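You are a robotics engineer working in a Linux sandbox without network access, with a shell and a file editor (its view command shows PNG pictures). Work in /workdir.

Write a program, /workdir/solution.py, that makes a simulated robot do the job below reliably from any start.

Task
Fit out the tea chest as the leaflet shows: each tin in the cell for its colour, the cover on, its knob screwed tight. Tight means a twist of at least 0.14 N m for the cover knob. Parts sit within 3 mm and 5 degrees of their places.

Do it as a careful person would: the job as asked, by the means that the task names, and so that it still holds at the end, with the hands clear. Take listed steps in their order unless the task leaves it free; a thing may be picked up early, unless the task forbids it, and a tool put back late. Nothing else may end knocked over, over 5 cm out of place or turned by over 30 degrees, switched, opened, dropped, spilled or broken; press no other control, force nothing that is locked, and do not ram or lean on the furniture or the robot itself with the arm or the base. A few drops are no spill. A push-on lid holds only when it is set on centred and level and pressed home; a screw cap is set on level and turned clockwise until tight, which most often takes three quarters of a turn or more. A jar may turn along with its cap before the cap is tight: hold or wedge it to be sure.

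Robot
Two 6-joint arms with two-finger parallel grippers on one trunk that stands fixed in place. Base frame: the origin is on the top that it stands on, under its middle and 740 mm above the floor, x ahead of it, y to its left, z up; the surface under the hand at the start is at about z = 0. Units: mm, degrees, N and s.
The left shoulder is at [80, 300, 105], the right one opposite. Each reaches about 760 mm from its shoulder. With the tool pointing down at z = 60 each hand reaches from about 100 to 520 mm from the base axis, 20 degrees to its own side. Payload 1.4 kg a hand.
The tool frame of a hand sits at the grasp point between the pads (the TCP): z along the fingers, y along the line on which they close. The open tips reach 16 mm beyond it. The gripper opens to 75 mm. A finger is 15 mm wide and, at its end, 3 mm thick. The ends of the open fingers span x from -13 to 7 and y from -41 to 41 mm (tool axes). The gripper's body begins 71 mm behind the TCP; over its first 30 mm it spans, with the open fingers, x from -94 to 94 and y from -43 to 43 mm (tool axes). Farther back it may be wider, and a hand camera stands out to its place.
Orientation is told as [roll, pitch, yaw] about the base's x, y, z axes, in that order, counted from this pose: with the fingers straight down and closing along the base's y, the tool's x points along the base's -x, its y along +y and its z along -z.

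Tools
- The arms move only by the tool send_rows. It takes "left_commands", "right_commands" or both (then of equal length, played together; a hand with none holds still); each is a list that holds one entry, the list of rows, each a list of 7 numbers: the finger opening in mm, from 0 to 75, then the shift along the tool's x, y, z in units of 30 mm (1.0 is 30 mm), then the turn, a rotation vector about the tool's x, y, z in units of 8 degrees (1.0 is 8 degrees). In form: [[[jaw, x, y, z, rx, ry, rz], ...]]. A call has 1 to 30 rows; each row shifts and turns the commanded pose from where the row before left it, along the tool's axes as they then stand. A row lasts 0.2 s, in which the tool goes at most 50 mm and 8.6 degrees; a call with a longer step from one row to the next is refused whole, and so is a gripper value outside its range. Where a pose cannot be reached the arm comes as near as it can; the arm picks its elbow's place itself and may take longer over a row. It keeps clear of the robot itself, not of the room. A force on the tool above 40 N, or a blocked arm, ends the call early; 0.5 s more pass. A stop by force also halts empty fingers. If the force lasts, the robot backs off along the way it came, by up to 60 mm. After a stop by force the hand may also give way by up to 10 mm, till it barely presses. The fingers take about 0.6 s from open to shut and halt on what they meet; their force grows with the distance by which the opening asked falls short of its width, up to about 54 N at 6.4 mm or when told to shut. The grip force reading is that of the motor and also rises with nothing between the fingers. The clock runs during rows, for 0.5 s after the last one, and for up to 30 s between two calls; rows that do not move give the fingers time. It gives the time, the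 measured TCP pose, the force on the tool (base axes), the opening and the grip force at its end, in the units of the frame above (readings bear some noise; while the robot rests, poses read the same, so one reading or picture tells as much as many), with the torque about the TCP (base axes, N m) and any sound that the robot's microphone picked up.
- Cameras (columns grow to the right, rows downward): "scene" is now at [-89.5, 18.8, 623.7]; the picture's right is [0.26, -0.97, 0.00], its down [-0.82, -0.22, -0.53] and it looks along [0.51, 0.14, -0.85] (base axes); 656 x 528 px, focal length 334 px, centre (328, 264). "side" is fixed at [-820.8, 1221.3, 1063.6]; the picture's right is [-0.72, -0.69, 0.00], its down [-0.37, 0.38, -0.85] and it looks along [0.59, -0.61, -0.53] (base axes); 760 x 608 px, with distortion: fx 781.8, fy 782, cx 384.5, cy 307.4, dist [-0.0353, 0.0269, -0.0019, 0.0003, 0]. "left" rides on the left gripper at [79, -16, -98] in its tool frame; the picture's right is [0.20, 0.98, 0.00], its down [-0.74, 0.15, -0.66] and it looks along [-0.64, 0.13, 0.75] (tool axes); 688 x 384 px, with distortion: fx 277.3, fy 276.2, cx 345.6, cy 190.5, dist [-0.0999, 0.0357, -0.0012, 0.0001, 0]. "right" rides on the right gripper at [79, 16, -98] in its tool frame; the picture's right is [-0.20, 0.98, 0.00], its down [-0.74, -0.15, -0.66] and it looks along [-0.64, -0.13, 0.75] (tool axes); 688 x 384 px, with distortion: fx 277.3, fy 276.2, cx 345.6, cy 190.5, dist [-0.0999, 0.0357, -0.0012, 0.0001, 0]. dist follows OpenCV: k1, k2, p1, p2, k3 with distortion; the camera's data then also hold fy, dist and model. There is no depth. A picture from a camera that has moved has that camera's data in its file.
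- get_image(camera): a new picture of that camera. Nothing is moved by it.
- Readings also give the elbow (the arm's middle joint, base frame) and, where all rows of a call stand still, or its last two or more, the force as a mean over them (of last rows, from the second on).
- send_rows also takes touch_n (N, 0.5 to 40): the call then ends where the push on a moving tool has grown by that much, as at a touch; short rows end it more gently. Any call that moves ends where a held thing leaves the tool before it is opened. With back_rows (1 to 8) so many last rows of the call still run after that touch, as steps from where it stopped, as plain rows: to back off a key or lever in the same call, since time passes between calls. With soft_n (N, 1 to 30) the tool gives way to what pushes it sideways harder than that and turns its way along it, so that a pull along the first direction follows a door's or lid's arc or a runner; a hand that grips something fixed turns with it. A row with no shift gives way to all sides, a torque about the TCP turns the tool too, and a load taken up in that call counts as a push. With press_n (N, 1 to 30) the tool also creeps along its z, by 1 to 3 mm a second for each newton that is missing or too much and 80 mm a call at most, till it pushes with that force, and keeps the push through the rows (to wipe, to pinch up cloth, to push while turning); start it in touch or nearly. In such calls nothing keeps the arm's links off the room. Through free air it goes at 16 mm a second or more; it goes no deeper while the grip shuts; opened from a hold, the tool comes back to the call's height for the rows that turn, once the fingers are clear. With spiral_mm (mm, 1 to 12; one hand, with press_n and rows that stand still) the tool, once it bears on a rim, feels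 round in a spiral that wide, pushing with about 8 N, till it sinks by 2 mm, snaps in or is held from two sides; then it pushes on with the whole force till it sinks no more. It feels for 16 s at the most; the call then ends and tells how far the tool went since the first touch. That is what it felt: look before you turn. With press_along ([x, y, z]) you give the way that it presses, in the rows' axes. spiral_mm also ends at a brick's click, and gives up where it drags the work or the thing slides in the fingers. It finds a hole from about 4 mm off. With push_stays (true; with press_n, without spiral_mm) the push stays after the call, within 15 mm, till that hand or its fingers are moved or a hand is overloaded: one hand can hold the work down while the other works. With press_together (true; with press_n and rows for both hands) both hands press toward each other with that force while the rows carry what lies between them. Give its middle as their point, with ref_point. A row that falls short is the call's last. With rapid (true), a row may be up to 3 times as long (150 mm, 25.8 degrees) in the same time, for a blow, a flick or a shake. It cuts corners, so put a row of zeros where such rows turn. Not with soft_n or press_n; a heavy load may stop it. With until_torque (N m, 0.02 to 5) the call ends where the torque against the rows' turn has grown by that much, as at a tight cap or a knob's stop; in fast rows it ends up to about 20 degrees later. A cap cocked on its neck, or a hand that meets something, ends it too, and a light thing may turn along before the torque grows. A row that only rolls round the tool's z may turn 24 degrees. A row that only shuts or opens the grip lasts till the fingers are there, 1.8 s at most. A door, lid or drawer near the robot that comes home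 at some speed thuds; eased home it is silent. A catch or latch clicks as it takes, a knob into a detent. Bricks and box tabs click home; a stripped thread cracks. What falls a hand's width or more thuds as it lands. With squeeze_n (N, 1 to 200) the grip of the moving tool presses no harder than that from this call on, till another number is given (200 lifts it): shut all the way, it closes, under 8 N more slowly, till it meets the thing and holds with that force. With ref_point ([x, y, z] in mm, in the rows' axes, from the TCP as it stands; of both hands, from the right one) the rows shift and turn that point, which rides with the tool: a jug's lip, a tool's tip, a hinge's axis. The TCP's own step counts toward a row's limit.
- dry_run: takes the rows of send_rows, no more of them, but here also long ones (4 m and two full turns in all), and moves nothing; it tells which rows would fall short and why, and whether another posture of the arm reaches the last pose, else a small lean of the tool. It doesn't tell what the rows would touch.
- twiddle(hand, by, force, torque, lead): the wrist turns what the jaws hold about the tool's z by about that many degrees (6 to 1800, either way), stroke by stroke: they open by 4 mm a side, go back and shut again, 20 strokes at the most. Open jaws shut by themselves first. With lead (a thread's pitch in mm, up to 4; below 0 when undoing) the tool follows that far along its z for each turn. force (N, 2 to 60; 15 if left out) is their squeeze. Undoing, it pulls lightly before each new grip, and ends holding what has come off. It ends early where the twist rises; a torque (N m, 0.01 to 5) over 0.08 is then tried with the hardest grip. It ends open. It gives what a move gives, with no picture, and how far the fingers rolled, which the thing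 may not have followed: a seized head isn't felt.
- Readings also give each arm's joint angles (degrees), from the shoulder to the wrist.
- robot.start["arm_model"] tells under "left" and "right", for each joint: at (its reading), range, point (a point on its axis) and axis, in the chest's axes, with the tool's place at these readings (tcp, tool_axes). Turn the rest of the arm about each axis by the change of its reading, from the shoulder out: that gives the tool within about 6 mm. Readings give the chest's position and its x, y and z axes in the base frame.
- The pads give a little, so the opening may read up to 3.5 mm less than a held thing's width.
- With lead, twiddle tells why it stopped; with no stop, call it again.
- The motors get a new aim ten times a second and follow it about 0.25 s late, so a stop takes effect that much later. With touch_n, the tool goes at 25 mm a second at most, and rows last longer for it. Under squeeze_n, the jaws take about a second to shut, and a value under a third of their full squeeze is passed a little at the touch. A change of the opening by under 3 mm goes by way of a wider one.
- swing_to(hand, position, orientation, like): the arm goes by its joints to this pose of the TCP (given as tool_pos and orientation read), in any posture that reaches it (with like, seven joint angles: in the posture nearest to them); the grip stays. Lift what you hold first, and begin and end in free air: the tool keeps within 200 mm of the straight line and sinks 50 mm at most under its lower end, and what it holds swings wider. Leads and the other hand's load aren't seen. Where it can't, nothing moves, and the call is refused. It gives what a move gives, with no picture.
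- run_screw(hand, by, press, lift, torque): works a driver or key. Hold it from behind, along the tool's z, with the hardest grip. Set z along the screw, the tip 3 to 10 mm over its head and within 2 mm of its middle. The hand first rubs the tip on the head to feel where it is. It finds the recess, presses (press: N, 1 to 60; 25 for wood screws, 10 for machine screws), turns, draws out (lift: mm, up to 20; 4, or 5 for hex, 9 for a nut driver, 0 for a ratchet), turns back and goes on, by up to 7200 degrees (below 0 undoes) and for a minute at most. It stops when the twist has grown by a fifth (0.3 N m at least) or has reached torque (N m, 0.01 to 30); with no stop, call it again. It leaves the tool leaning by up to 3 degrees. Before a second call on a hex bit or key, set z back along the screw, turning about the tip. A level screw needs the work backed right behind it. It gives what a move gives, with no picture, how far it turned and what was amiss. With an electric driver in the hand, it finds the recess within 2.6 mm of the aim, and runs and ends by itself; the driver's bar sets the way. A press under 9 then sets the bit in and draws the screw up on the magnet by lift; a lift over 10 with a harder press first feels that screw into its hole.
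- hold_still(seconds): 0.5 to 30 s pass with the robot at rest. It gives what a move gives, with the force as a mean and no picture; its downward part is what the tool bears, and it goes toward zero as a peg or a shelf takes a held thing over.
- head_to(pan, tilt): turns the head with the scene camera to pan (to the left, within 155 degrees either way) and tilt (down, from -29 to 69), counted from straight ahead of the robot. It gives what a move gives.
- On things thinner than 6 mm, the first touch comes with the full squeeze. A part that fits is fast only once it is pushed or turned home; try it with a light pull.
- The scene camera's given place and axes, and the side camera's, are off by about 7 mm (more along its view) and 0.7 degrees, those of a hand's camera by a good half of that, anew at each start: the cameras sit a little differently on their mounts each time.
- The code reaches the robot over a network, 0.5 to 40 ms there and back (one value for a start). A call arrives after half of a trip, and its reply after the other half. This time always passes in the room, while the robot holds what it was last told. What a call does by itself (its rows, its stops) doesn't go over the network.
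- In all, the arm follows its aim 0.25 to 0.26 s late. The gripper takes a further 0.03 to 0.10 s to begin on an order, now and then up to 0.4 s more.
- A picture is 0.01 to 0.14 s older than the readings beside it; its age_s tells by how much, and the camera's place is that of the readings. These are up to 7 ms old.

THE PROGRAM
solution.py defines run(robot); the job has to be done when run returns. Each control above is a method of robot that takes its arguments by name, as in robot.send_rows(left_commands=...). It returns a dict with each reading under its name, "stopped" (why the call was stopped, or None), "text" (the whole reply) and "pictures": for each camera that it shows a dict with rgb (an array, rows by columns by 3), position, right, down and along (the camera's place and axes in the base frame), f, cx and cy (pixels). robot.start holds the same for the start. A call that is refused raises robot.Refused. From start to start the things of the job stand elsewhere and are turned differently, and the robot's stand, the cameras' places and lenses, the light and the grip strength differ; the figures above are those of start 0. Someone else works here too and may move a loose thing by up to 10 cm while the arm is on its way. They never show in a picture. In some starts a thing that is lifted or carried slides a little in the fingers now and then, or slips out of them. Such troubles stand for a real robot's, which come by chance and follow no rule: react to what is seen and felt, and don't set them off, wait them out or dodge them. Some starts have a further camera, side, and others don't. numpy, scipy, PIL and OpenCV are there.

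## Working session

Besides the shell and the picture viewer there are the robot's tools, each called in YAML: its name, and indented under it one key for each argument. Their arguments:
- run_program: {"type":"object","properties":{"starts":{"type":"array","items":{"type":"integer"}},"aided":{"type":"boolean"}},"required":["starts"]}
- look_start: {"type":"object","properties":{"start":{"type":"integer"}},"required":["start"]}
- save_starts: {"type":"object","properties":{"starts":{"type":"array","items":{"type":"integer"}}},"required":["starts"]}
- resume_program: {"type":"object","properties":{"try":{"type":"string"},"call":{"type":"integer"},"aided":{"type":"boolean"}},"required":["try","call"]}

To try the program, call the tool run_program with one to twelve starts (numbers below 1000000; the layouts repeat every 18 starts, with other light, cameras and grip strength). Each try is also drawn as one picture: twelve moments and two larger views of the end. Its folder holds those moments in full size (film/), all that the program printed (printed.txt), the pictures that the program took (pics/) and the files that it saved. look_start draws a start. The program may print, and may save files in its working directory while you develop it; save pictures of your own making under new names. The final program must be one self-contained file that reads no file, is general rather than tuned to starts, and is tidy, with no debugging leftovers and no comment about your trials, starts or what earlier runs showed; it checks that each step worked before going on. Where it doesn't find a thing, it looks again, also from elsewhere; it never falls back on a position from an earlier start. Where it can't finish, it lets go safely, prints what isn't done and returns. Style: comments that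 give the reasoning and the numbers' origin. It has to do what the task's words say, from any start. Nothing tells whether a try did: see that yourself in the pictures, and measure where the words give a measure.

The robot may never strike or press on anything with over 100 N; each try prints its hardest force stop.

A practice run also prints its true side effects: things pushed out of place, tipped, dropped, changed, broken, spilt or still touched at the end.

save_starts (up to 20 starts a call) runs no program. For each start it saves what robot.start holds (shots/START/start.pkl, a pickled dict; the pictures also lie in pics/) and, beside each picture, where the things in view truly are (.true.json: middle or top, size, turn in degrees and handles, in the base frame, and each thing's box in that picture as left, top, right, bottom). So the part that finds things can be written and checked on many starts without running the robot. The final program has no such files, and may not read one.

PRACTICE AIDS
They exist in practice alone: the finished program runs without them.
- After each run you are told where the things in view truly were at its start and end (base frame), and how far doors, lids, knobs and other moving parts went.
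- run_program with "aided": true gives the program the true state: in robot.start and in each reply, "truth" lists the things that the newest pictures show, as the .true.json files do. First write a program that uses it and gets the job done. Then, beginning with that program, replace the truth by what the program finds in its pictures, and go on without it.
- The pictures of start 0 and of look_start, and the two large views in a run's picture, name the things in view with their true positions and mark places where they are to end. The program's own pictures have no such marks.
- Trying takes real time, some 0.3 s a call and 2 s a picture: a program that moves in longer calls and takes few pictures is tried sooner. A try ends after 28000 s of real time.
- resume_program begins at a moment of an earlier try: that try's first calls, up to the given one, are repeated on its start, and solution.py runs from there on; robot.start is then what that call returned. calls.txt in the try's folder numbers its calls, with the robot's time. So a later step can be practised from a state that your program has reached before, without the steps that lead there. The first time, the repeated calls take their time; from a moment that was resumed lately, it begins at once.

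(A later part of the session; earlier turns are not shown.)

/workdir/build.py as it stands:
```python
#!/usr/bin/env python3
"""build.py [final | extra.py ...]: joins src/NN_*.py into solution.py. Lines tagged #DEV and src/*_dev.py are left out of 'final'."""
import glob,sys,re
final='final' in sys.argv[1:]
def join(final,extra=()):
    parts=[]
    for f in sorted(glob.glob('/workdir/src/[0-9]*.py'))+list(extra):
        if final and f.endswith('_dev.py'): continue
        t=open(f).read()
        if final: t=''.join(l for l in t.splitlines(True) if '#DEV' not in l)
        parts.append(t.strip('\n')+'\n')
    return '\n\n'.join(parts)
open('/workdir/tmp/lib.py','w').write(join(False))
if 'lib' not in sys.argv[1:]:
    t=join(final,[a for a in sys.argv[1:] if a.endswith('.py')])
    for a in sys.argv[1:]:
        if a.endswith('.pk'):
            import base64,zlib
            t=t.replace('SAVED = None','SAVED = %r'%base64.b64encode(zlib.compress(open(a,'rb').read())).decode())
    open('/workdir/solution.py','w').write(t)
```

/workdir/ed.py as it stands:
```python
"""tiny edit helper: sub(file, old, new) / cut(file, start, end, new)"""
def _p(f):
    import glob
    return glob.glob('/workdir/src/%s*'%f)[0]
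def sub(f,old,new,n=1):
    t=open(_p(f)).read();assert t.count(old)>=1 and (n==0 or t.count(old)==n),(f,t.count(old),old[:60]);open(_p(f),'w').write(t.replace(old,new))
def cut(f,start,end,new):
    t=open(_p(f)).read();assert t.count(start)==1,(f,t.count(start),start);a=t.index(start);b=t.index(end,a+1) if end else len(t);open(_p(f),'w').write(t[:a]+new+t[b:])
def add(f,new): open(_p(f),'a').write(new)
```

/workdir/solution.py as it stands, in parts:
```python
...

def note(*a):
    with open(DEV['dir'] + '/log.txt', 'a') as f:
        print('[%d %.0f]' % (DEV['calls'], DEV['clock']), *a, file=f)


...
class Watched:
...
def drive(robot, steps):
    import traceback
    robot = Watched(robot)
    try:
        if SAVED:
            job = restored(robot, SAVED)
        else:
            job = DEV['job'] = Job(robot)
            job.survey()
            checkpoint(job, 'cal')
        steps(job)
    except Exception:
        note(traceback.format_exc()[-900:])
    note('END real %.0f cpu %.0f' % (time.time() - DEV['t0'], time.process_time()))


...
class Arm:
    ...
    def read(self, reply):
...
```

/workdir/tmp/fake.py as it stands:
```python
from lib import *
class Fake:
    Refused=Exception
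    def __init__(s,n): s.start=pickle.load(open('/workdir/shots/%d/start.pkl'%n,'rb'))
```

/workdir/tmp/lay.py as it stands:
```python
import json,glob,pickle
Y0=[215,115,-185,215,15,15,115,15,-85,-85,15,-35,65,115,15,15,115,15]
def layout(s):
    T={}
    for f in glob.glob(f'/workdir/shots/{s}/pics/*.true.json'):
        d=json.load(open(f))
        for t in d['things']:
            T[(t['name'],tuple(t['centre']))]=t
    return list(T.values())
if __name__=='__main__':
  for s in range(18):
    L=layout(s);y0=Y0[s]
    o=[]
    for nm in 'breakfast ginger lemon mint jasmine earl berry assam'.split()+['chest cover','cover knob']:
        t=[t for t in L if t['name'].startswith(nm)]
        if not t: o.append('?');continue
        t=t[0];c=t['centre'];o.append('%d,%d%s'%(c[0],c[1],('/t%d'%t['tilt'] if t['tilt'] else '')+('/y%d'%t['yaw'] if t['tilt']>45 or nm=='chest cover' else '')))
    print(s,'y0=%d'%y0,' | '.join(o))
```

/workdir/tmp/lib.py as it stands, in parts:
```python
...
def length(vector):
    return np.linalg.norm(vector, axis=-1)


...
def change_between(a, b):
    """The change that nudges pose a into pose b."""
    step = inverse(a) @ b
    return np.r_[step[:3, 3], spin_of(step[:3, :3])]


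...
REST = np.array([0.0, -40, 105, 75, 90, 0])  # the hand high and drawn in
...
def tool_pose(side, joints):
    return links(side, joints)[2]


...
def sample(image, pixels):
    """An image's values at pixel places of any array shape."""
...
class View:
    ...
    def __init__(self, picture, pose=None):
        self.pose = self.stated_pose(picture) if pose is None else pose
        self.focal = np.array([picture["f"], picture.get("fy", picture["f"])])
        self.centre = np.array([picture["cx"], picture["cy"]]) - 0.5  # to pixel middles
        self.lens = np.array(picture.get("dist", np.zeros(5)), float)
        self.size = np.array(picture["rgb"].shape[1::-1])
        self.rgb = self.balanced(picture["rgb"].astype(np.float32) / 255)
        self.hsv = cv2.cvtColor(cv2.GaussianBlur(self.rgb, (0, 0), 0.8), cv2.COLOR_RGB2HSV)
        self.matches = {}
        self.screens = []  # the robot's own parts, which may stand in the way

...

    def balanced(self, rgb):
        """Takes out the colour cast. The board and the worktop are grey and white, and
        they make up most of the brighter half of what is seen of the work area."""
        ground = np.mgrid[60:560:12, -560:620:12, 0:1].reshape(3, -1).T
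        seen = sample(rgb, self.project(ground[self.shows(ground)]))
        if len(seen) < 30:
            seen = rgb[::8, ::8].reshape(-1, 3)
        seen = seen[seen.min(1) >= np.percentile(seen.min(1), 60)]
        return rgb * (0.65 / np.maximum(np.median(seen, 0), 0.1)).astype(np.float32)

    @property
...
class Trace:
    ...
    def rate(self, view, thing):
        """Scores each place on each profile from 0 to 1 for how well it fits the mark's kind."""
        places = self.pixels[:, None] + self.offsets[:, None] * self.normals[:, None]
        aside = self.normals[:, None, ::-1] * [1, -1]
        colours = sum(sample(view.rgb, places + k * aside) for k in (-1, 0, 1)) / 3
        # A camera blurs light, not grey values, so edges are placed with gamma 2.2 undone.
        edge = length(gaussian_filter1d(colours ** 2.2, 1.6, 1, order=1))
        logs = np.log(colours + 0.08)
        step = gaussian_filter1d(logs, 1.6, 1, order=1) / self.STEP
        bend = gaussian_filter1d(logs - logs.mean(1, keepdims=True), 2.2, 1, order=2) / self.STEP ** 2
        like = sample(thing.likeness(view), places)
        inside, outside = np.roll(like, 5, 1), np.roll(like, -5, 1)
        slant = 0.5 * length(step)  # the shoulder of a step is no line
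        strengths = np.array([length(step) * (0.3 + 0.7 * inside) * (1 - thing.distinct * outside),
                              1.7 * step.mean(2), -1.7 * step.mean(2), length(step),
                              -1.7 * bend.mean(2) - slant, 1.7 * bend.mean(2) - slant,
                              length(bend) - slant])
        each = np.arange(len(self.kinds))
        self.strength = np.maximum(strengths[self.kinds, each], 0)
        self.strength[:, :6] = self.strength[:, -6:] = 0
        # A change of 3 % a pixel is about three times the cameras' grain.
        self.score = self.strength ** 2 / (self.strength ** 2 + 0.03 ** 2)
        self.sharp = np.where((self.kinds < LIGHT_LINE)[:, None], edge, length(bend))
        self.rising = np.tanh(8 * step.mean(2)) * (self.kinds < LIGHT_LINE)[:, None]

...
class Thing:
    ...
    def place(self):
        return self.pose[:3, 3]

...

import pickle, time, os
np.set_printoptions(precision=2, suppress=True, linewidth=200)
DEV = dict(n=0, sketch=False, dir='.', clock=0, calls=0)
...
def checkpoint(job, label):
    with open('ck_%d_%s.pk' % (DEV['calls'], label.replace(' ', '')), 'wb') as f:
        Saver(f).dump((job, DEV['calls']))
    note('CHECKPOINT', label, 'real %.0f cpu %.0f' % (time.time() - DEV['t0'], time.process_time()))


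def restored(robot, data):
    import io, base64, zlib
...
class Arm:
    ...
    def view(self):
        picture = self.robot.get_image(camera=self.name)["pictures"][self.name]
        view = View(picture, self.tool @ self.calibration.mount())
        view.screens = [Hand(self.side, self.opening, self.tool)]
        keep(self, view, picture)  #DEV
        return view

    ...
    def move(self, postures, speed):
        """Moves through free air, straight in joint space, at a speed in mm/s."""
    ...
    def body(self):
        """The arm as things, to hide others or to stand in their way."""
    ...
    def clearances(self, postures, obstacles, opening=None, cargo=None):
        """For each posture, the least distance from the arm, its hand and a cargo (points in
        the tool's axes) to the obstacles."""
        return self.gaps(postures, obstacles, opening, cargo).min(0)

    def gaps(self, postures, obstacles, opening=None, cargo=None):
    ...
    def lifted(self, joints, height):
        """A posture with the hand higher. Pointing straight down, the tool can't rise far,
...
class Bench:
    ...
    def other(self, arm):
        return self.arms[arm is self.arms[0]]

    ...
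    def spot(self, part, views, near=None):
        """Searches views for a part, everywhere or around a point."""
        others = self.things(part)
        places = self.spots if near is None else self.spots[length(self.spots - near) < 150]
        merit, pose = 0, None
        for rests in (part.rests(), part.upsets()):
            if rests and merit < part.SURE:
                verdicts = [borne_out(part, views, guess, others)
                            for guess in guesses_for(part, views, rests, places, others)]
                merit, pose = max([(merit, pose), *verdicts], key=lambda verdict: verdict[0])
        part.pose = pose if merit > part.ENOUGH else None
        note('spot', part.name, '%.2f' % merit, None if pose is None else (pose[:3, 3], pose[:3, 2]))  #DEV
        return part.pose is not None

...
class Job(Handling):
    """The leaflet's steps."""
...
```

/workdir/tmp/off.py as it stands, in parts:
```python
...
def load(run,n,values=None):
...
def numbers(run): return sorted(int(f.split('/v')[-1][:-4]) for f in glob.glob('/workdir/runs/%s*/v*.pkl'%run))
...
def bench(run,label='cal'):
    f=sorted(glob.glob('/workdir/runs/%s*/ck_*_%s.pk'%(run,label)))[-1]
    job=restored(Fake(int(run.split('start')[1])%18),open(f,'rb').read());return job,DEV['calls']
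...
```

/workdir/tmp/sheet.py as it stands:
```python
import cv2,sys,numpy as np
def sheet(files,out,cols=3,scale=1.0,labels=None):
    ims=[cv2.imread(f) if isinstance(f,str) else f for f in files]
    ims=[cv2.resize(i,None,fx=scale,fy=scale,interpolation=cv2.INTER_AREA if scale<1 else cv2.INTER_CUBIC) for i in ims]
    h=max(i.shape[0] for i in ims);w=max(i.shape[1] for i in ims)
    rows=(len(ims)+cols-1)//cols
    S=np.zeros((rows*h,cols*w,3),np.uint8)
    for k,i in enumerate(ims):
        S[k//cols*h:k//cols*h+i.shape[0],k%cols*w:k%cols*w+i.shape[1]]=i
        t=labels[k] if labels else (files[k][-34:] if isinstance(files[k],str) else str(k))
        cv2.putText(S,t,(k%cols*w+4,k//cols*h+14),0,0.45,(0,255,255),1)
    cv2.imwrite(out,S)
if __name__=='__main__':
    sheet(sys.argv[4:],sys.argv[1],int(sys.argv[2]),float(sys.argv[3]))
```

```bash
cd /workdir && for d in runs/020*; do echo $d $(tail -1 $d/log.txt | cut -c1-100) $(cat $d/printed.txt | head -3); done; grep -v "borne" runs/020_start25/log.txt | grep -E "spot|CHECKPOINT cal|SETB|REPLY|confirm|neighb" | sed 's/  */ /g; s/array//g' | cut -c1-260; dmesg 2>/dev/null | tail -5; which python3; ps aux | head -20
```

```text
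runs/020_start18 [107 140] spot short divider 1 0.68 (array([311.14, 519.76, 26.04]), array([-0.01, 0. , 1. ]))
runs/020_start19 [106 145] spot short divider 2 0.76 (array([336.16, 424.67, 26.18]), array([-0., 0., 1.]))
runs/020_start20 [107 143] spot short divider 3 0.60 (array([231.78, 120.89, 26.18]), array([-0., -0., 1.]))
runs/020_start21 [68 94] calibrated left [ -0.21 0.45 -0.17 -0.9 -1.08 1.62 -2.42 -10.59 -1.33 0.1 -1.2
runs/020_start23 [108 147] spot short divider 3 0.72 (array([339.5 , 321.35, 26.3 ]), array([-0., 0., 1.]))
runs/020_start24 [110 156] spot earl grey tin 0.70 (array([ 259.87, -346.95, 35.43]), array([ 0. , -0.19, 0.98]))
runs/020_start25 [719 1172] END real 1797 cpu 309
runs/020_start26 [66 93] calibrated left [ -0.07 0.63 -0.18 -1.46 1.45 -1.76 -12.42 17.35 0.3 -0.04 -1.1
[109 156] spot long divider 0.87 (([475.04, 15.59, 25.51]), ([-0.02, -0. , 1. ]))
[109 156] spot short divider 1 0.76 (([290.98, 316.04, 26.82]), ([0., 0., 1.]))
[109 156] spot short divider 2 0.74 (([335.59, 314.63, 26.3 ]), ([-0.01, -0. , 1. ]))
[109 156] spot short divider 3 0.74 (([246.11, 316.23, 26.91]), ([0., 0., 1.]))
[109 156] spot breakfast tin 0.80 (([ 350.24, -386.19, 40.97]), ([-0., -0., 1.]))
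[109 156] spot ginger tin 0.69 (([ 371.31, -162.32, 40.92]), ([-0. , -0.01, 1. ]))
[109 156] spot lemon tin 0.77 (([ 295.87, -178.46, 41.56]), ([ 0. , -0.01, 1. ]))
[109 156] spot mint tin 0.72 (([ 450.97, -170.43, 42.3 ]), ([-0.01, 0.01, 1. ]))
[109 156] spot earl grey tin 0.77 (([ 175.29, -143.68, 36.96]), ([-0.2 , 0. , 0.98]))
[109 156] spot berry tin 0.71 (([ 61.68, -68.44, 34.98]), ([0., 0., 1.]))
[109 156] spot cover 0.82 (([440.63, 308.26, 8.32]), ([ 0., -0., 1.]))
[109 156] spot jasmine tin 0.62 (([ 450.93, -335.87, 41.71]), ([-0.01, 0.01, 1. ]))
[109 156] spot assam tin 0.63 (([ 134.85, -376.33, 33.8 ]), ([-0., 0., 1.]))
[109 156] spot knob 0.87 (([112.49, 30.27, 16.46]), ([ 0., -0., 1.]))
[109 156] CHECKPOINT cal real 861 cpu 130
[142 201] confirm long divider False [0. 0. 0. 0. 0. 0.]
[175 251] confirm short divider 1 True [-0. 0.23 -0. -0. -0. -0.16]
[211 303] confirm short divider 2 True [-0. -0.4 0.01 0.01 -0. -0.01]
[251 357] confirm short divider 3 True [-0. 0.29 -0. -0.01 0. 0.08]
[272 393] confirm breakfast tin True [-2.67 0.53 -0.46 -0.29 0.7 0. ]
[300 431] confirm ginger tin False [0. 0. 0. 0. 0. 0.]
[320 463] confirm lemon tin True [ 0.47 -0.77 -0.07 0.09 0.4 0. ]
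[340 490] confirm mint tin True [ 0.52 -1. -0.39 0.03 0.46 -0. ]
[344 498] SETBACK the jasmine tin isn't where it was expected [([420.0, -251.0, 43.0], -60.0, 0)]
[354 513] spot jasmine tin 0.70 (([ 417.77, -250.26, 41.94]), ([-0.01, -0.01, 1. ]))
[375 545] confirm jasmine tin True [-0.43 0.39 0.67 -0.04 0.39 0. ]
[379 562] REPLY send_rows None {'left hand out of reach, approached as far as the arm can': 'row 27 (row 27: the arm would meet the other arm; short by 7.0 mm and 2.0 degrees)'}
[412 601] confirm earl grey tin True [ 0.01 2.81 -0.1 -0.05 0.42 -0. ]
[440 642] confirm berry tin True [ 2.43 -1. 0.08 -0.55 0.1 -0. ]
[446 653] REPLY send_rows None {'right hand out of reach, approached as far as the arm can': "row 4 (row 4: the arm would meet the robot's body; short by 6.0 mm and 0.0 degrees)"}
[446 653] SETBACK the fingers don't get round the assam tin [([138.0, -377.0, 35.0], 40.0, 0)]
[487 713] spot assam tin 0.55 (([ 133.5 , -373.46, 33.4 ]), ([-0.02, -0.07, 1. ]))
[496 748] REPLY send_rows None {'right hand out of reach, approached as far as the arm can': "row 4 (row 4: the arm would meet the robot's body; short by 4.0 mm and 0.0 degrees)"}
[496 748] SETBACK the fingers don't get round the assam tin [([138.0, -377.0, 35.0], 40.0, 0)]
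[533 808] spot assam tin 0.60 (([ 133.39, -374.22, 33.74]), ([ 0.01, -0. , 1. ]))
[547 847] SETBACK the fingers don't get round the assam tin [([138.0, -377.0, 35.0], 40.0, 0)]
[578 897] SETBACK something holds the right arm back [([138.0, -377.0, 35.0], 40.0, 0)]
[616 949] spot assam tin 0.75 (([ 134.51, -373.88, 34.21]), ([ 0., -0., 1.]))
[616 949] SETBACK no hold brings the assam tin to its place [([138.0, -377.0, 35.0], 40.0, 0)]
[655 1025] spot assam tin 0.63 (([ 569.71, -556.77, 28.98]), ([ 0.95, -0.31, -0.08]))
[657 1056] SETBACK something holds the right arm back [([138.0, -377.0, 35.0], 40.0, 0)]
[659 1059] SETBACK something holds the right arm back [([138.0, -377.0, 35.0], 40.0, 0)]
[678 1091] spot assam tin 0.00 None
[678 1091] spot assam tin 0.00 None
[715 1147] spot assam tin 0.49 (([ 135.29, -388.38, 24.05]), ([ 0.1 , -0.97, 0.21]))
[719 1172] SETBACK the assam tin isn't where it was expected [([138.0, -377.0, 35.0], 40.0, 0)]
/bin/python3
USER       PID %CPU %MEM    VSZ   RSS TTY      STAT START   TIME COMMAND
root         1  0.4  0.3  65840 13516 ?        S<Ll 03:13   0:47 /process_api --firecracker-init --addr 0.0.0.0:2024 --max-ws-buffer-size 32768 --block-local-connections --log-vsock-port 5002 --control-vsock-port 5001 --listen-vsock-port 2024 --tcp-readiness-only --auth-required
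root         2  0.0  0.0      0     0 ?        S    03:13   0:00 [kthreadd]
root         3  0.0  0.0      0     0 ?        S    03:13   0:00 [pool_workqueue_release]
root         4  0.0  0.0      0     0 ?        I<   03:13   0:00 [kworker/R-rcu_gp]
root         5  0.0  0.0      0     0 ?        I<   03:13   0:00 [kworker/R-sync_wq]
root         6  0.0  0.0      0     0 ?        I<   03:13   0:00 [kworker/R-kvfree_rcu_reclaim]
root         7  0.0  0.0      0     0 ?        I<   03:13   0:00 [kworker/R-slub_flushwq]
root         8  0.0  0.0      0     0 ?        I<   03:13   0:00 [kworker/R-netns]
root        10  0.0  0.0      0     0 ?        I<   03:13   0:00 [kworker/0:0H-kblockd]
root        13  0.0  0.0      0     0 ?        I<   03:13   0:00 [kworker/R-mm_percpu_wq]
root        14  0.0  0.0      0     0 ?        S    03:13   0:00 [ksoftirqd/0]
root        15  0.0  0.0      0     0 ?        I    03:13   0:01 [rcu_preempt]
root        16  0.0  0.0      0     0 ?        S    03:13   0:00 [rcu_exp_par_gp_kthread_worker/0]
root        17  0.0  0.0      0     0 ?        S    03:13   0:00 [rcu_exp_gp_kthread_worker]
root        18  0.0  0.0      0     0 ?        S    03:13   0:00 [migration/0]
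root        19  0.0  0.0      0     0 ?        I<   03:13   0:00 [kworker/R-vmap_drain]
root        20  0.0  0.0      0     0 ?        I<   03:13   0:00 [kworker/R-vmap_drain_helpers]
root        21  0.0  0.0      0     0 ?        S    03:13   0:00 [cpuhp/0]
root        22  0.0  0.0      0     0 ?        S    03:13   0:00 [cpuhp/1]
```

```bash
cd /workdir && grep -E "^(37[6-9]|38[01]|44[4-9]|45[0-2]|49[5-8]|54[5-9]|57[6-9]) " runs/020_start25/moves.txt | sed 's/  */ /g; s/ M .*//' | cut -c1-200; ./lg 020_start25 'plan assam' | head -5;  ./lg 020_start25 'plan earl' | head -3; cat > tmp/m1.py <<'EOF'
from off import *
import resource,cProfile,pstats
run='020_start25'
job,n=bench(run)
vals={a.side:a.calibration.values for a in job.arms}
V=[load(run,k,vals) for k in numbers(run) if 8<k<=n]
print(len(V),resource.getrusage(0).ru_maxrss/1024)
for p in job.parts: p.pose=None
pr=cProfile.Profile();pr.enable()
for part in sorted(job.parts, key=lambda one: (one is job.knob, one.colour[0] is None)):
    t=time.process_time();job.spot(part,V);print(part.name,'%.1f'%(time.process_time()-t),part.place.round(),end=' | ')
pr.disable()
print(resource.getrusage(0).ru_maxrss/1024)
pstats.Stats(pr).sort_stats('tottime').print_stats(14)
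EOF
cd tmp; python3 m1.py | cut -c1-900 | grep -v '^$'
```

```text
376 r at [ 219.8 -296.9 251.7] q [ 2. -41. 105. 75. 91. 2.] lag [-2.22 0.29 -0.22 0.76 -1.77 -1.84] F [1. 1. 1.5]
377 r at [ 207.6 -371.9 253.7] q [-26. -40. 104. 75. 90. -1.] lag [-0.33 0.67 -0.72 -0.21 -0.43 -0.24] F [ 0.4 0.5 -1.9]
378 r at [ 159.6 -429.8 251.6] q [-51. -40. 105. 75. 90. -0.] lag [ 0.2 0.27 0.14 -0.35 0.22 0.45] F [1.2 0.5 0. ]
379 l at [ 176.4 -140.9 131.3] q [ 86. 38. 56. 84. 107. -107.] lag [ 0.87 1.62 -0.99 0.04 0.63 -1.65] F [-0.2 4.3 -1.7]
380 l at [ 174.8 -144.8 110.3] q [ 86. 38. 60. 79. 107. -107.] lag [ 0.92 1.02 1.55 -1.62 0.71 -1.68] F [ 0.8 -0.6 1.2]
381 l at [ 174.7 -144.8 110.2] q [ 86. 38. 60. 79. 107. -107.] lag [ 0.91 1.01 1.54 -1.62 0.71 -1.68] F [ 0.2 -0. 1.2]
445 r at [ 134. -374.8 91. ] q [-55. -30. 134. 76. 91. 31.] lag [ 0.13 -0.11 0.46 -0.39 -0.18 0.09] F [0.1 0.2 1.2]
446 r at [ 134.2 -374.2 75.3] q [-56. -30. 137. 72. 91. 31.] lag [ 0.06 0.75 2.14 -2.28 -0.23 0.9 ] F [-0.5 0.5 1.3]
447 l at [303.7 1.9 155.9] q [49. 29. 60. 82. 93. 15.] lag [ 0.64 2.42 -2.94 1.16 0.14 -1.08] F [-2.6 2.5 -2.3]
448 r at [ 133.2 -374.1 129.7] q [-55. -30. 124. 84. 91. 31.] lag [ 0.49 0.72 1.08 -1.47 -0.09 0.76] F [ 0.4 1.9 -1.1]
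449 l at [303.9 1.7 156.2] q [49. 29. 60. 82. 93. 15.] lag [ 0.64 2.4 -2.86 1.16 0.14 -1.08] F [-2. 2.1 -1.8]
451 l at [ 91.9 21.1 176.9] q [ 89. 3. 88. 80. 112. 35.] lag [ 0.46 -0.57 1.09 -0.31 0.52 -1.04] F [ 0.6 -3.1 2.2]
452 l at [ 91.7 21.2 176.8] q [ 89. 3. 88. 80. 112. 35.] lag [ 0.43 -0.55 1.04 -0.29 0.53 -1.04] F [ 0.5 -1.7 1.6]
495 r at [ 133.3 -373.4 91.6] q [-52. -34. 135. 75. 93. 33.] lag [ 0.76 0.54 2. -2.25 0.84 1.15] F [ 0. -1.6 0.8]
496 r at [ 133.4 -374.2 76.2] q [-52. -35. 138. 71. 93. 32.] lag [ 0.81 0.83 3.69 -3.91 0.9 1.19] F [-0.1 -0.4 1.3]
497 r at [ 131.6 -373. 131.9] q [-52. -33. 125. 84. 94. 33.] lag [ 0.59 0.24 2.74 -2.79 0.54 0.96] F [-0.8 1.6 -2.6]
498 l at [214.1 301. 254.9] q [ -1. -41. 105. 76. 89. -1.] lag [ 2.23 1.15 -0.12 -1.56 1.14 0.33] F [0.1 0.6 0.4]
545 r at [ 131.8 -373.4 98. ] q [-55. -30. 132. 78. 91. 29.] lag [ 0.38 1.28 3.28 -3.68 0.05 0.89] F [-0.5 -0.6 1.7]
546 r at [ 131.8 -372.8 97.8] q [-55. -30. 132. 78. 91. 29.] lag [ 0.42 1.05 3.3 -3.9 -0.13 0.87] F [-0.9 1. 0.6]
547 r at [ 131.7 -372.5 75.1] q [-55. -30. 137. 73. 91. 29.] lag [ 0.24 1.27 3.26 -4.05 0.29 0.62] F [-0.7 -0.7 1.2]
548 r at [ 130.3 -370.9 129.6] q [-55. -29. 124. 85. 91. 29.] lag [ 0.26 0.64 2.6 -2.87 0.38 0.68] F [-1.8 1.1 -1.9]
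549 l at [214.1 303.1 255.7] q [ -2. -41. 105. 76. 89. -1.] lag [ 2.68 1.11 0.11 -1.14 1.58 0.93] F [ 0.1 0. -0. ]
576 r at [143.2 -24.9 231.9] q [ 77. -10. 90. 78. 112. 74.] lag [-0.98 -1.04 3.96 -3.31 -0.41 -0.7 ] F [-0.9 -0.4 -0.2]
577 r at [ 220.1 -296.9 265.5] q [ 2. -39. 101. 77. 91. 1.] lag [-2.43 -1.73 5.38 -3.7 -1.84 -1.46] F [0.3 1.3 1.2]
578 r at [ 217.4 -294.3 279.1] q [ 4. -38. 97. 79. 92. 2.] lag [-1.94 -1. 3.82 -2.19 -1.06 -1.11] F [-0.2 -0.9 -0.9]
579 l at [215.5 302.7 258.4] q [ -1. -40. 104. 77. 90. 0.] lag [ 1.58 0.47 1.11 -2.29 -0.24 -0.5 ] F [ 0.3 -1.1 0.4]
[440 642] plan assam tin 14 39 6.9
[440 642] -> right home 6.9 tilt 0 [2 0 33.] [-55 -29 139 70 91 32.] [49 18 92 70 89 -76.]
[444 650] refit assam tin [0.05 0.65 -0.03 -0.18 0.24 0.] 116 merit 0.58 share 0.90 exposed 1.00
[445 651] settled 0 [-0.13 0.74 -1.28] [0.11 0.1 -0.62]
[446 653] REPLY send_rows None {'right hand out of reach, approached as far as the arm can': "row 4 (row 4: the arm would meet the robot's body; short by 6.0 mm and 0.0 degrees)"}
[375 545] plan earl grey tin 43 22 6.0
[375 545] -> left home 6.0 tilt 5 [1.99 0 32.36] [87 37 70 70 107 -108.] [55 20 90 70 95 -87.]
[379 562] REPLY send_rows None {'left hand out of reach, approached as far as the arm can': 'row 27 (row 27: the arm would meet the other arm; short by 7.0 mm and 2.0 degrees)'}
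32 339.79296875
long divider 7.7 [475.  16.  25.] | short divider 1 4.7 [291. 316.  27.] | short divider 2 4.8 [336. 315.  26.] | short divider 3 4.4 [246. 316.  27.] | breakfast tin 2.3 [ 350. -386.   41.] | ginger tin 2.4 [ 371. -162.   41.] | lemon tin 2.2 [ 296. -179.   41.] | mint tin 2.0 [ 451. -170.   42.] | earl grey tin 2.0 [ 175. -144.   37.] | berry tin 2.0 [ 62. -68.  35.] | cover 10.7 [441. 308.   8.] | jasmine tin 4.8 [ 451. -336.   42.] | assam tin 3.9 [ 135. -376.   34.] | knob 9.9 [112.  30.  16.] | 828.96484375
         13684573 function calls (13684109 primitive calls) in 54.772 seconds
   Ordered by: internal time
   List reduced from 373 to 14 due to restriction <14>
   ncalls  tottime  percall  cumtime  percall filename:lineno(function)
   783507    9.817    0.000    9.817    0.000 {method 'reduce' of 'numpy.ufunc' objects}
    50408    6.923    0.000    8.730    0.000 /workdir/tmp/lib.py:368(project)
      352    1.753    0.005    3.601    0.010 /workdir/tmp/lib.py:633(colour_match)
    25052    1.729    0.000    1.729    0.000 {remap}
     5038    1.627    0.000    6.212    0.001 /workdir/tmp/lib.py:291(turned_marks)
    10418    1.625    0.000   26.661    0.003 /workdir/tmp/lib.py:558(resemblance)
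    57646    1.538    0.000    3.113    0.000 /workdir/tmp/lib.py:116(hides)
      992    1.528    0.002    1.737    0.002 /workdir/tmp/lib.py:628(within)
   101548    1.179    0.000    4.710    0.000 /workdir/tmp/lib.py:267(line_marks)
    14568    1.112    0.000    6.505    0.000 /workdir/tmp/lib.py:278(box_marks)
   524448    1.052    0.000    1.126    0.000 /workdir/tmp/lib.py:284(<genexpr>)
```

```bash
cd /workdir && rm -rf runs/020_start{18,19,20,21,23,24,26} && cat > tmp/e4.py <<'EOF'
def run(robot):
    job = DEV['job'] = Job(robot)
    dice = np.random.default_rng(0)
    for arm in job.arms:
        arm.move([arm.lifted(arm.joints, 60), REST], 220)
    out = []
    def trial(arm, q, kind):
        c = change_between(tool_pose(arm.side, arm.aim), tool_pose(arm.side, q))
        r = robot.dry_run(**{arm.name + '_commands': [[[70.0, *(c / [30, 30, 30, 8, 8, 8]).tolist()]]]})
        out.append((kind, arm.side, q, job.other(arm).joints, r['text']))
    def batch(arm, things, kind, n):
        k = 0
        while k < n:
            q = dice.uniform([-80, -60, 40, -20, 40, -112], [120, 60, 165, 85, 140, 112])
            t = tool_pose(arm.side, q)
            if t[2, 2] > -0.5 or t[2, 3] < 15 or t[2, 3] > 300: continue
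            rest = [x for key, v in groups(arm).items() if key != kind for x in v]
            if -10 < arm.clearances([q], things)[0] < 50 and arm.clearances([q], rest)[0] > 50:
                trial(arm, q, kind); k += 1
    def groups(arm): return dict(base=arm.body()[1:2], mast=job.mast, other=job.other(arm).body())
    L, R = job.arms
    batch(R, groups(R)['base'], 'base', 150)
    batch(L, job.mast, 'mast', 100)
    batch(L, R.body(), 'other', 100)
    R.move([REST + [-50, 0, 0, 0, 0, 0]], 220)
    batch(L, R.body(), 'other', 100)
    pickle.dump((out, robot.start['pictures']['scene']['position']), open('dry.pkl', 'wb'))
EOF
./build.py tmp/e4.py
```

```text
(no output)
```

run_program:
  starts: [7]
  aided: true

```text
start 7: the simulator could not run this start; take another
```

```bash
cd /workdir/tmp && cat > s1.py <<'EOF'
from off import *
import re,collections
out,head=pickle.load(open('/workdir/runs/021_start7/dry.pkl','rb'))
print(collections.Counter((o[0],re.sub(r'[-\d.]+','#',o[4])[:150]) for o in out).most_common(9))
job=Job(Fake(7))
for kind in ('base','mast','other'):
    R=[]
    for k,side,q,oq,text in out:
        if k!=kind: continue
        arm=job.arms[side<0];o=job.other(arm);o.joints=oq
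        th=dict(base=arm.body()[1:2],mast=job.mast,other=o.body())[k]
        g=arm.gaps([q],th)[:,0];R.append((g.min(),g.argmin(),'meet' in text))
    R=np.array(R)
    for j in np.unique(R[:,1]):
        r=R[R[:,1]==j];r=r[r[:,0].argsort()]
        print(kind,j,len(r),'hit',r[r[:,2]==1,0].round()[-14:],'free',r[r[:,2]==0,0].round()[:14])
EOF
python3 s1.py
```

```text
Traceback (most recent call last):
  File "/workdir/tmp/s1.py", line 3, in <module>
    out,head=pickle.load(open('/workdir/runs/021_start7/dry.pkl','rb'))
                         ~~~~^^^^^^^^^^^^^^^^^^^^^^^^^^^^^^^^^^^^^^^^^
FileNotFoundError: [Errno 2] No such file or directory: '/workdir/runs/021_start7/dry.pkl'
```

```bash
cd /workdir; ls -la --time-style=full-iso runs/021* | cut -c25-; stat -c '%y %n' solution.py runs/020_start25/solution.py; sed -n '105,114p' runs/020_start25/calls.txt; ps aux | grep -v '\[' | cut -c1-200
```

```text
t   4096 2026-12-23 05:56:10.214155533 +0000 .
t   4096 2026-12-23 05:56:08.341332401 +0000 ..
t  12288 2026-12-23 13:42:48.700074937 +0000 .link
t    302 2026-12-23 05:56:11.010355656 +0000 moves.txt
t   4096 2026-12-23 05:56:08.732261020 +0000 pics
t      0 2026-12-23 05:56:08.688338146 +0000 printed.txt
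t 108142 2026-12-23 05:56:08.350357833 +0000 solution.py
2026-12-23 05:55:23.944155392 +0000 solution.py
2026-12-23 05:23:00.685555387 +0000 runs/020_start25/solution.py
105 153.0 s hold_still
106 153.0 s get_image
107 155.0 s head_to
108 156.0 s hold_still
109 156.0 s get_image
110 159.9 s send_rows
111 161.2 s send_rows
112 162.1 s send_rows
113 162.2 s get_image
114 163.9 s send_rows
USER       PID %CPU %MEM    VSZ   RSS TTY      STAT START   TIME COMMAND
root         1  0.3  0.3  65844 13444 ?        S<Ll 03:13   2:04 /process_api --firecracker-init --addr 0.0.0.0:2024 --max-ws-buffer-size 32768 --block-local-connections --log-vsock-port 5002 --contro
root       443  0.0  0.0   5556  1060 ?        Sl   03:13   0:02 line_io_tools/binary_backend --uid 1000 --gid 1000 --startup-timeout 60 --env {"AWS_CA_BUNDLE": "/etc/ssl/certs/ca-certificates.crt", "
agent      444  0.0  0.0   5984  3460 ?        Ss   03:13   0:00 bash /dev/fd/3
agent    22710  0.0  0.0   5984  3208 ?        S    13:43   0:00 bash /dev/fd/3
agent    22711  0.0  0.0   5724  2720 ?        S    13:43   0:00 bash /dev/fd/3
agent    22718  0.0  0.1   7112  4240 ?        R    13:43   0:00 ps aux
agent    22720  0.0  0.0   7696  3416 ?        S    13:43   0:00 cut -c1-200
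```

```bash
cd /workdir && cat > tmp/x.py <<'EOF'
from ed import *
sub('45','''def note(*a):''','''def watchdog(seconds):
    import threading, _thread
    for wait, act in ((seconds, _thread.interrupt_main), (seconds + 60, lambda: os._exit(1))):
        timer = threading.Timer(wait, act)
        timer.daemon = True
        timer.start()


def note(*a):''')
sub('45','''    robot = Watched(robot)
    try:''','''    robot = Watched(robot)
    watchdog(3000)
    try:''')
sub('45','except Exception:','except (Exception, KeyboardInterrupt):')
t=open('tmp/e4.py').read()
t=t.replace("    job = DEV","    watchdog(400)\n    job = DEV").replace("        while k < n:\n","        for _ in range(12000):\n            if k >= n: break\n").replace("dict(base=arm.body()[1:2], mast=job.mast, other=job.other(arm).body())","G[arm]").replace("    L, R = job.arms\n","    L, R = job.arms\n    def make(): return {a: dict(base=a.body()[1:2], mast=job.mast, other=job.other(a).body()) for a in job.arms}\n    G = make()\n").replace("220)\n    batch(L, R.body()","220)\n    G = make()\n    batch(L, R.body()").replace("[0] > 50:","[0] > 25:")
open('tmp/e4.py','w').write(t)
EOF
PYTHONPATH=. python3 tmp/x.py; rm -rf runs/021*/.link; ./build.py tmp/e4.py; grep -n "while " src/*.py; cat tmp/fake.py; cd tmp; cat > t1.py <<'EOF'
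import sys;sys.path.insert(0,'..')
import solution as S,time
from fake import Fake
f=Fake(7);n=[0]
def dry(**k): n[0]+=1;return dict(text='')
f.dry_run=dry
t=time.time();S.run(f);print(n,time.time()-t)
EOF
timeout 300 python3 t1.py
```

```text
src/40_things.py:31:    """Something with a pose (None while that is unknown), a shape and a look."""
src/40_things.py:198:        self.rails = [Solid((0, 6 * s, -12), (0.6 * self.half, 3, 7)) for s in (1, -1)]  # while in its rack
src/60_bench.py:152:        while postures:
src/60_bench.py:240:        while len(chosen) < 10:
src/70_handling.py:65:        while len(chosen) < count:
from lib import *
class Fake:
    Refused=Exception
    def __init__(s,n): s.start=pickle.load(open('/workdir/shots/%d/start.pkl'%n,'rb'))Traceback (most recent call last):
  File "/workdir/tmp/t1.py", line 7, in <module>
    t=time.time();S.run(f);print(n,time.time()-t)
                  ~~~~~^^^
  File "/workdir/tmp/../solution.py", line 2225, in run
    arm.move([arm.lifted(arm.joints, 60), REST], 220)
    ~~~~~~~~^^^^^^^^^^^^^^^^^^^^^^^^^^^^^^^^^^^^^^^^^
  File "/workdir/tmp/../solution.py", line 1342, in move
    self.follow(np.array([np.interp(times, clock, column) for column in fine.T]).T)
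    ~~~~~~~~~~~^^^^^^^^^^^^^^^^^^^^^^^^^^^^^^^^^^^^^^^^^^^^^^^^^^^^^^^^^^^^^^^^^^^^
  File "/workdir/tmp/../solution.py", line 1326, in follow
    self.play(aims)
    ~~~~~~~~~^^^^^^
  File "/workdir/tmp/../solution.py", line 1302, in play
    reply = self.robot.send_rows(**{self.name + "_commands": [rows]}, **how)
            ^^^^^^^^^^^^^^^^^^^^
AttributeError: 'Fake' object has no attribute 'send_rows'
```

```bash
cd /workdir && cat > tmp/x.py <<'EOF'
from ed import *
sub('10','''    return np.linalg.norm(vector, axis=-1)''','''    return np.sqrt(np.einsum("...i,...i->...", vector, vector))''')
sub('30','''        self.rgb = self.balanced(picture["rgb"].astype(np.float32) / 255)
        self.hsv = cv2.cvtColor(cv2.GaussianBlur(self.rgb, (0, 0), 0.8), cv2.COLOR_RGB2HSV)
''','''        self.raw = np.array(picture["rgb"], np.uint8)  # dozens of views are kept, so as bytes
        self.gains = self.white_balance()
''')
sub('30','''    def balanced(self, rgb):
        """Takes out the colour cast. The board''','''    def white_balance(self):
        """Gains that take out the colour cast. The board''')
sub('30','''        ground = np.mgrid[60:560''','''        rgb = self.raw.astype(np.float32)
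        ground = np.mgrid[60:560''')
sub('30','''        return rgb * (0.65 / np.maximum(np.median(seen, 0), 0.1)).astype(np.float32)
''','''        return 0.65 / np.maximum(np.median(seen, 0), 25)

    @property
    def rgb(self):
        return cv2.transform(self.raw.astype(np.float32), np.diag(self.gains))

    @property
    def hsv(self):
        return cv2.cvtColor(cv2.GaussianBlur(self.rgb, (0, 0), 0.8), cv2.COLOR_RGB2HSV)
''')
sub('30','''        colours = sum(sample(view.rgb, places + k * aside) for k in (-1, 0, 1)) / 3''','''        colours = sample(view.rgb, np.array([places - aside, places, places + aside])).mean(0)''')
sub('60','''        part.pose = pose if merit > part.ENOUGH else None
''','''        for view in views:
            view.matches.clear()  # they take much memory
        part.pose = pose if merit > part.ENOUGH else None
''')
sub('45',"import pickle, time, os\n","import pickle, time, os, resource\ncv2.setNumThreads(1)\n")
sub('45',"'real %.0f cpu %.0f' % (time.time() - DEV['t0'], time.process_time()))\n\n\ndef restored","'real %.0f cpu %.0f mem %.0f' % (time.time() - DEV['t0'], time.process_time(), resource.getrusage(0).ru_maxrss / 1024))\n\n\ndef restored")
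t=open('tmp/e4.py').read()
t=t.replace("    out = []\n","    out = []\n    print({k: v for k, v in os.environ.items() if 'THREAD' in k})\n")
open('tmp/e4.py','w').write(t)
EOF
PYTHONPATH=. python3 tmp/x.py; ./build.py tmp/e4.py; cd tmp; sed -i 's/^t=time/def mv(s,p,v): s.joints=s.aim=p[-1]\nS.Arm.move=mv\nt=time/' t1.py; timeout 200 python3 t1.py & OMP_NUM_THREADS=1 timeout 200 python3 m1.py | cut -c1-700 | grep -v '^$' | head -12; wait
```

```text
{}
[353] 15.69884204864502
32 156.58203125
long divider 5.2 [475.  16.  25.] | short divider 1 4.0 [291. 316.  27.] | short divider 2 4.3 [336. 315.  26.] | short divider 3 3.7 [246. 316.  27.] | breakfast tin 1.5 [ 350. -386.   41.] | ginger tin 1.4 [ 371. -162.   41.] | lemon tin 1.5 [ 296. -179.   41.] | mint tin 1.5 [ 451. -170.   42.] | earl grey tin 1.4 [ 175. -144.   37.] | berry tin 1.4 [ 62. -68.  35.] | cover 10.6 [441. 308.   8.] | jasmine tin 4.3 [ 451. -336.   42.] | assam tin 2.8 [ 135. -376.   34.] | knob 6.0 [112.  30.  16.] | 329.82421875
         13393169 function calls (13392705 primitive calls) in 50.889 seconds
   Ordered by: internal time
   List reduced from 377 to 14 due to restriction <14>
   ncalls  tottime  percall  cumtime  percall filename:lineno(function)
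    50408    6.716    0.000    8.425    0.000 /workdir/tmp/lib.py:377(project)
   506983    5.220    0.000    5.220    0.000 {method 'reduce' of 'numpy.ufunc' objects}
      448    2.130    0.005    3.853    0.009 /workdir/tmp/lib.py:642(colour_match)
   277620    1.981    0.000    1.981    0.000 {built-in method numpy._core._multiarray_umath.c_einsum}
     5038    1.597    0.000    5.845    0.001 /workdir/tmp/lib.py:291(turned_marks)
    23820    1.588    0.000    1.588    0.000 {remap}
```

run_program:
  starts: [7]
  aided: true

```text
start 7: the program ran to its end; ended at 22 s after 355 calls; force stops 0; side effects: none; picture: runs/022_start7/film.png
truly, at the start (base frame, mm): long divider middle [478.0, 15.0, 27.0], turned -90.0 degrees; short divider middle [248.0, 315.0, 27.0], turned -90.0 degrees; short divider middle [293.0, 315.0, 27.0], turned -90.0 degrees; short divider middle [338.0, 315.0, 27.0], turned -90.0 degrees; breakfast tea tin middle [353.0, -386.0, 43.0], turned 114.0 degrees; ginger tea tin middle [374.0, -164.0, 43.0], turned 45.0 degrees; lemon tea tin middle [299.0, -180.0, 43.0], turned 180.0 degrees; mint tea tin middle [454.0, -171.0, 43.0], turned 18.0 degrees; jasmine tea tin middle [454.0, -336.0, 43.0], turned -77.0 degrees; earl grey tea tin middle [179.0, -145.0, 39.0], turned 60.0 degrees; berry tea tin middle [65.0, -70.0, 35.0], turned 5.0 degrees; assam tea tin middle [138.0, -377.0, 35.0], turned 40.0 degrees; chest cover middle [443.0, 307.0, 56.0], turned -90.0 degrees; cover knob middle [115.0, 28.0, 16.0], turned -32.0 degrees; prep board middle [363.0, 15.0, 11.0], turned -90.0 degrees; tea chest middle [338.0, 15.0, 33.0], turned -90.0 degrees
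truly, at the end (base frame, mm): long divider middle [478.0, 15.0, 27.0], turned -90.0 degrees; short divider middle [248.0, 315.0, 27.0], turned -90.0 degrees; short divider middle [293.0, 315.0, 27.0], turned -90.0 degrees; short divider middle [338.0, 315.0, 27.0], turned -90.0 degrees; breakfast tea tin middle [353.0, -386.0, 43.0], turned 114.0 degrees; ginger tea tin middle [374.0, -164.0, 43.0], turned 45.0 degrees; lemon tea tin middle [299.0, -180.0, 43.0], turned 180.0 degrees; mint tea tin middle [454.0, -171.0, 43.0], turned 18.0 degrees; jasmine tea tin middle [454.0, -336.0, 43.0], turned -77.0 degrees; earl grey tea tin middle [179.0, -145.0, 39.0], turned 60.0 degrees; berry tea tin middle [65.0, -70.0, 35.0], turned 5.0 degrees; assam tea tin middle [138.0, -377.0, 35.0], turned 40.0 degrees; chest cover middle [443.0, 307.0, 56.0], turned -90.0 degrees; cover knob middle [115.0, 28.0, 16.0], turned -32.0 degrees; tea chest middle [338.0, 15.0, 33.0], turned -90.0 degrees; prep board middle [363.0, 15.0, 11.0], turned -90.0 degrees
{'OPENBLAS_NUM_THREADS': '1', 'OMP_NUM_THREADS': '1'}
```

```bash
cd /workdir/tmp && cat ../runs/022*/printed.txt; sed -i 's/021_start7/022_start7/' s1.py; python3 s1.py
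```

```text
{'OPENBLAS_NUM_THREADS': '1', 'OMP_NUM_THREADS': '1'}
[(('base', 'every row is in reach'), 135), (('other', 'every row is in reach'), 64), (('mast', 'every row is in reach'), 58), (('other', 'left hand would fall short: row # (row #: the arm would meet the other arm; short by # mm and # degrees; no clear posture reaches the last pose from h'), 19), (('mast', 'left hand would fall short: row # (row #: joint # at its end (# is at the shoulder); short by # mm and # degrees; another posture of the arm reaches t'), 12), (('mast', 'left hand would fall short: row # (row #: joint # at its end (# is at the shoulder); short by # mm and # degrees; no clear posture reaches the last po'), 11), (('mast', "left hand would fall short: row # (row #: the arm would meet the robot's body; short by # mm and # degrees; no clear posture reaches the last pose fro"), 10), (('mast', "left hand would fall short: row # (row #: the arm would meet the robot's body; short by # mm and # degrees; another posture of the arm reaches the las"), 9), (('other', "left hand would fall short: row # (row #: the arm would meet the robot's body; short by # mm and # degrees; no clear posture reaches the last pose fro"), 9)]
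base 0.0 150 hit [-7. -4. -3.  0.  1.  5.  8. 10.] free [-9. -3. -2.  0.  3.  4.  5.  5.  6.  6.  8. 10. 10. 10.]
mast 0.0 37 hit [-10.  -8.  -6.  -6.  -4.  16.  19.  21.  22.  38.  39.] free [-6.  4.  5.  9. 10. 12. 15. 22. 22. 22. 23. 26. 27. 29.]
mast 1.0 62 hit [-8. -8. -6.  0. 15. 16. 39.] free [-10. -10.  -7.  -7.  -6.  -5.  -3.   0.   1.   1.   2.   3.   4.   5.]
mast 2.0 1 hit [12.] free []
other 0.0 7 hit [21. 36.] free [31. 32. 33. 34. 40.]
other 1.0 11 hit [-6. -6. -5. -4. -0. 34.] free [23. 28. 29. 31. 38.]
other 2.0 36 hit [-7. -5. -1.  0.  1.  3.  5.  7.  7. 11. 16. 22. 22. 28.] free [-7. -2.  1.  1.  2.  8. 13. 14. 21. 22. 23. 24. 28. 29.]
other 3.0 5 hit [ 5. 14.] free [ 7. 19. 50.]
other 4.0 2 hit [] free [13. 14.]
other 5.0 41 hit [-0.  5.  9. 11. 17. 22. 28.] free [-2. -0.  2.  3.  4.  5. 10. 13. 16. 17. 17. 18. 21. 24.]
```

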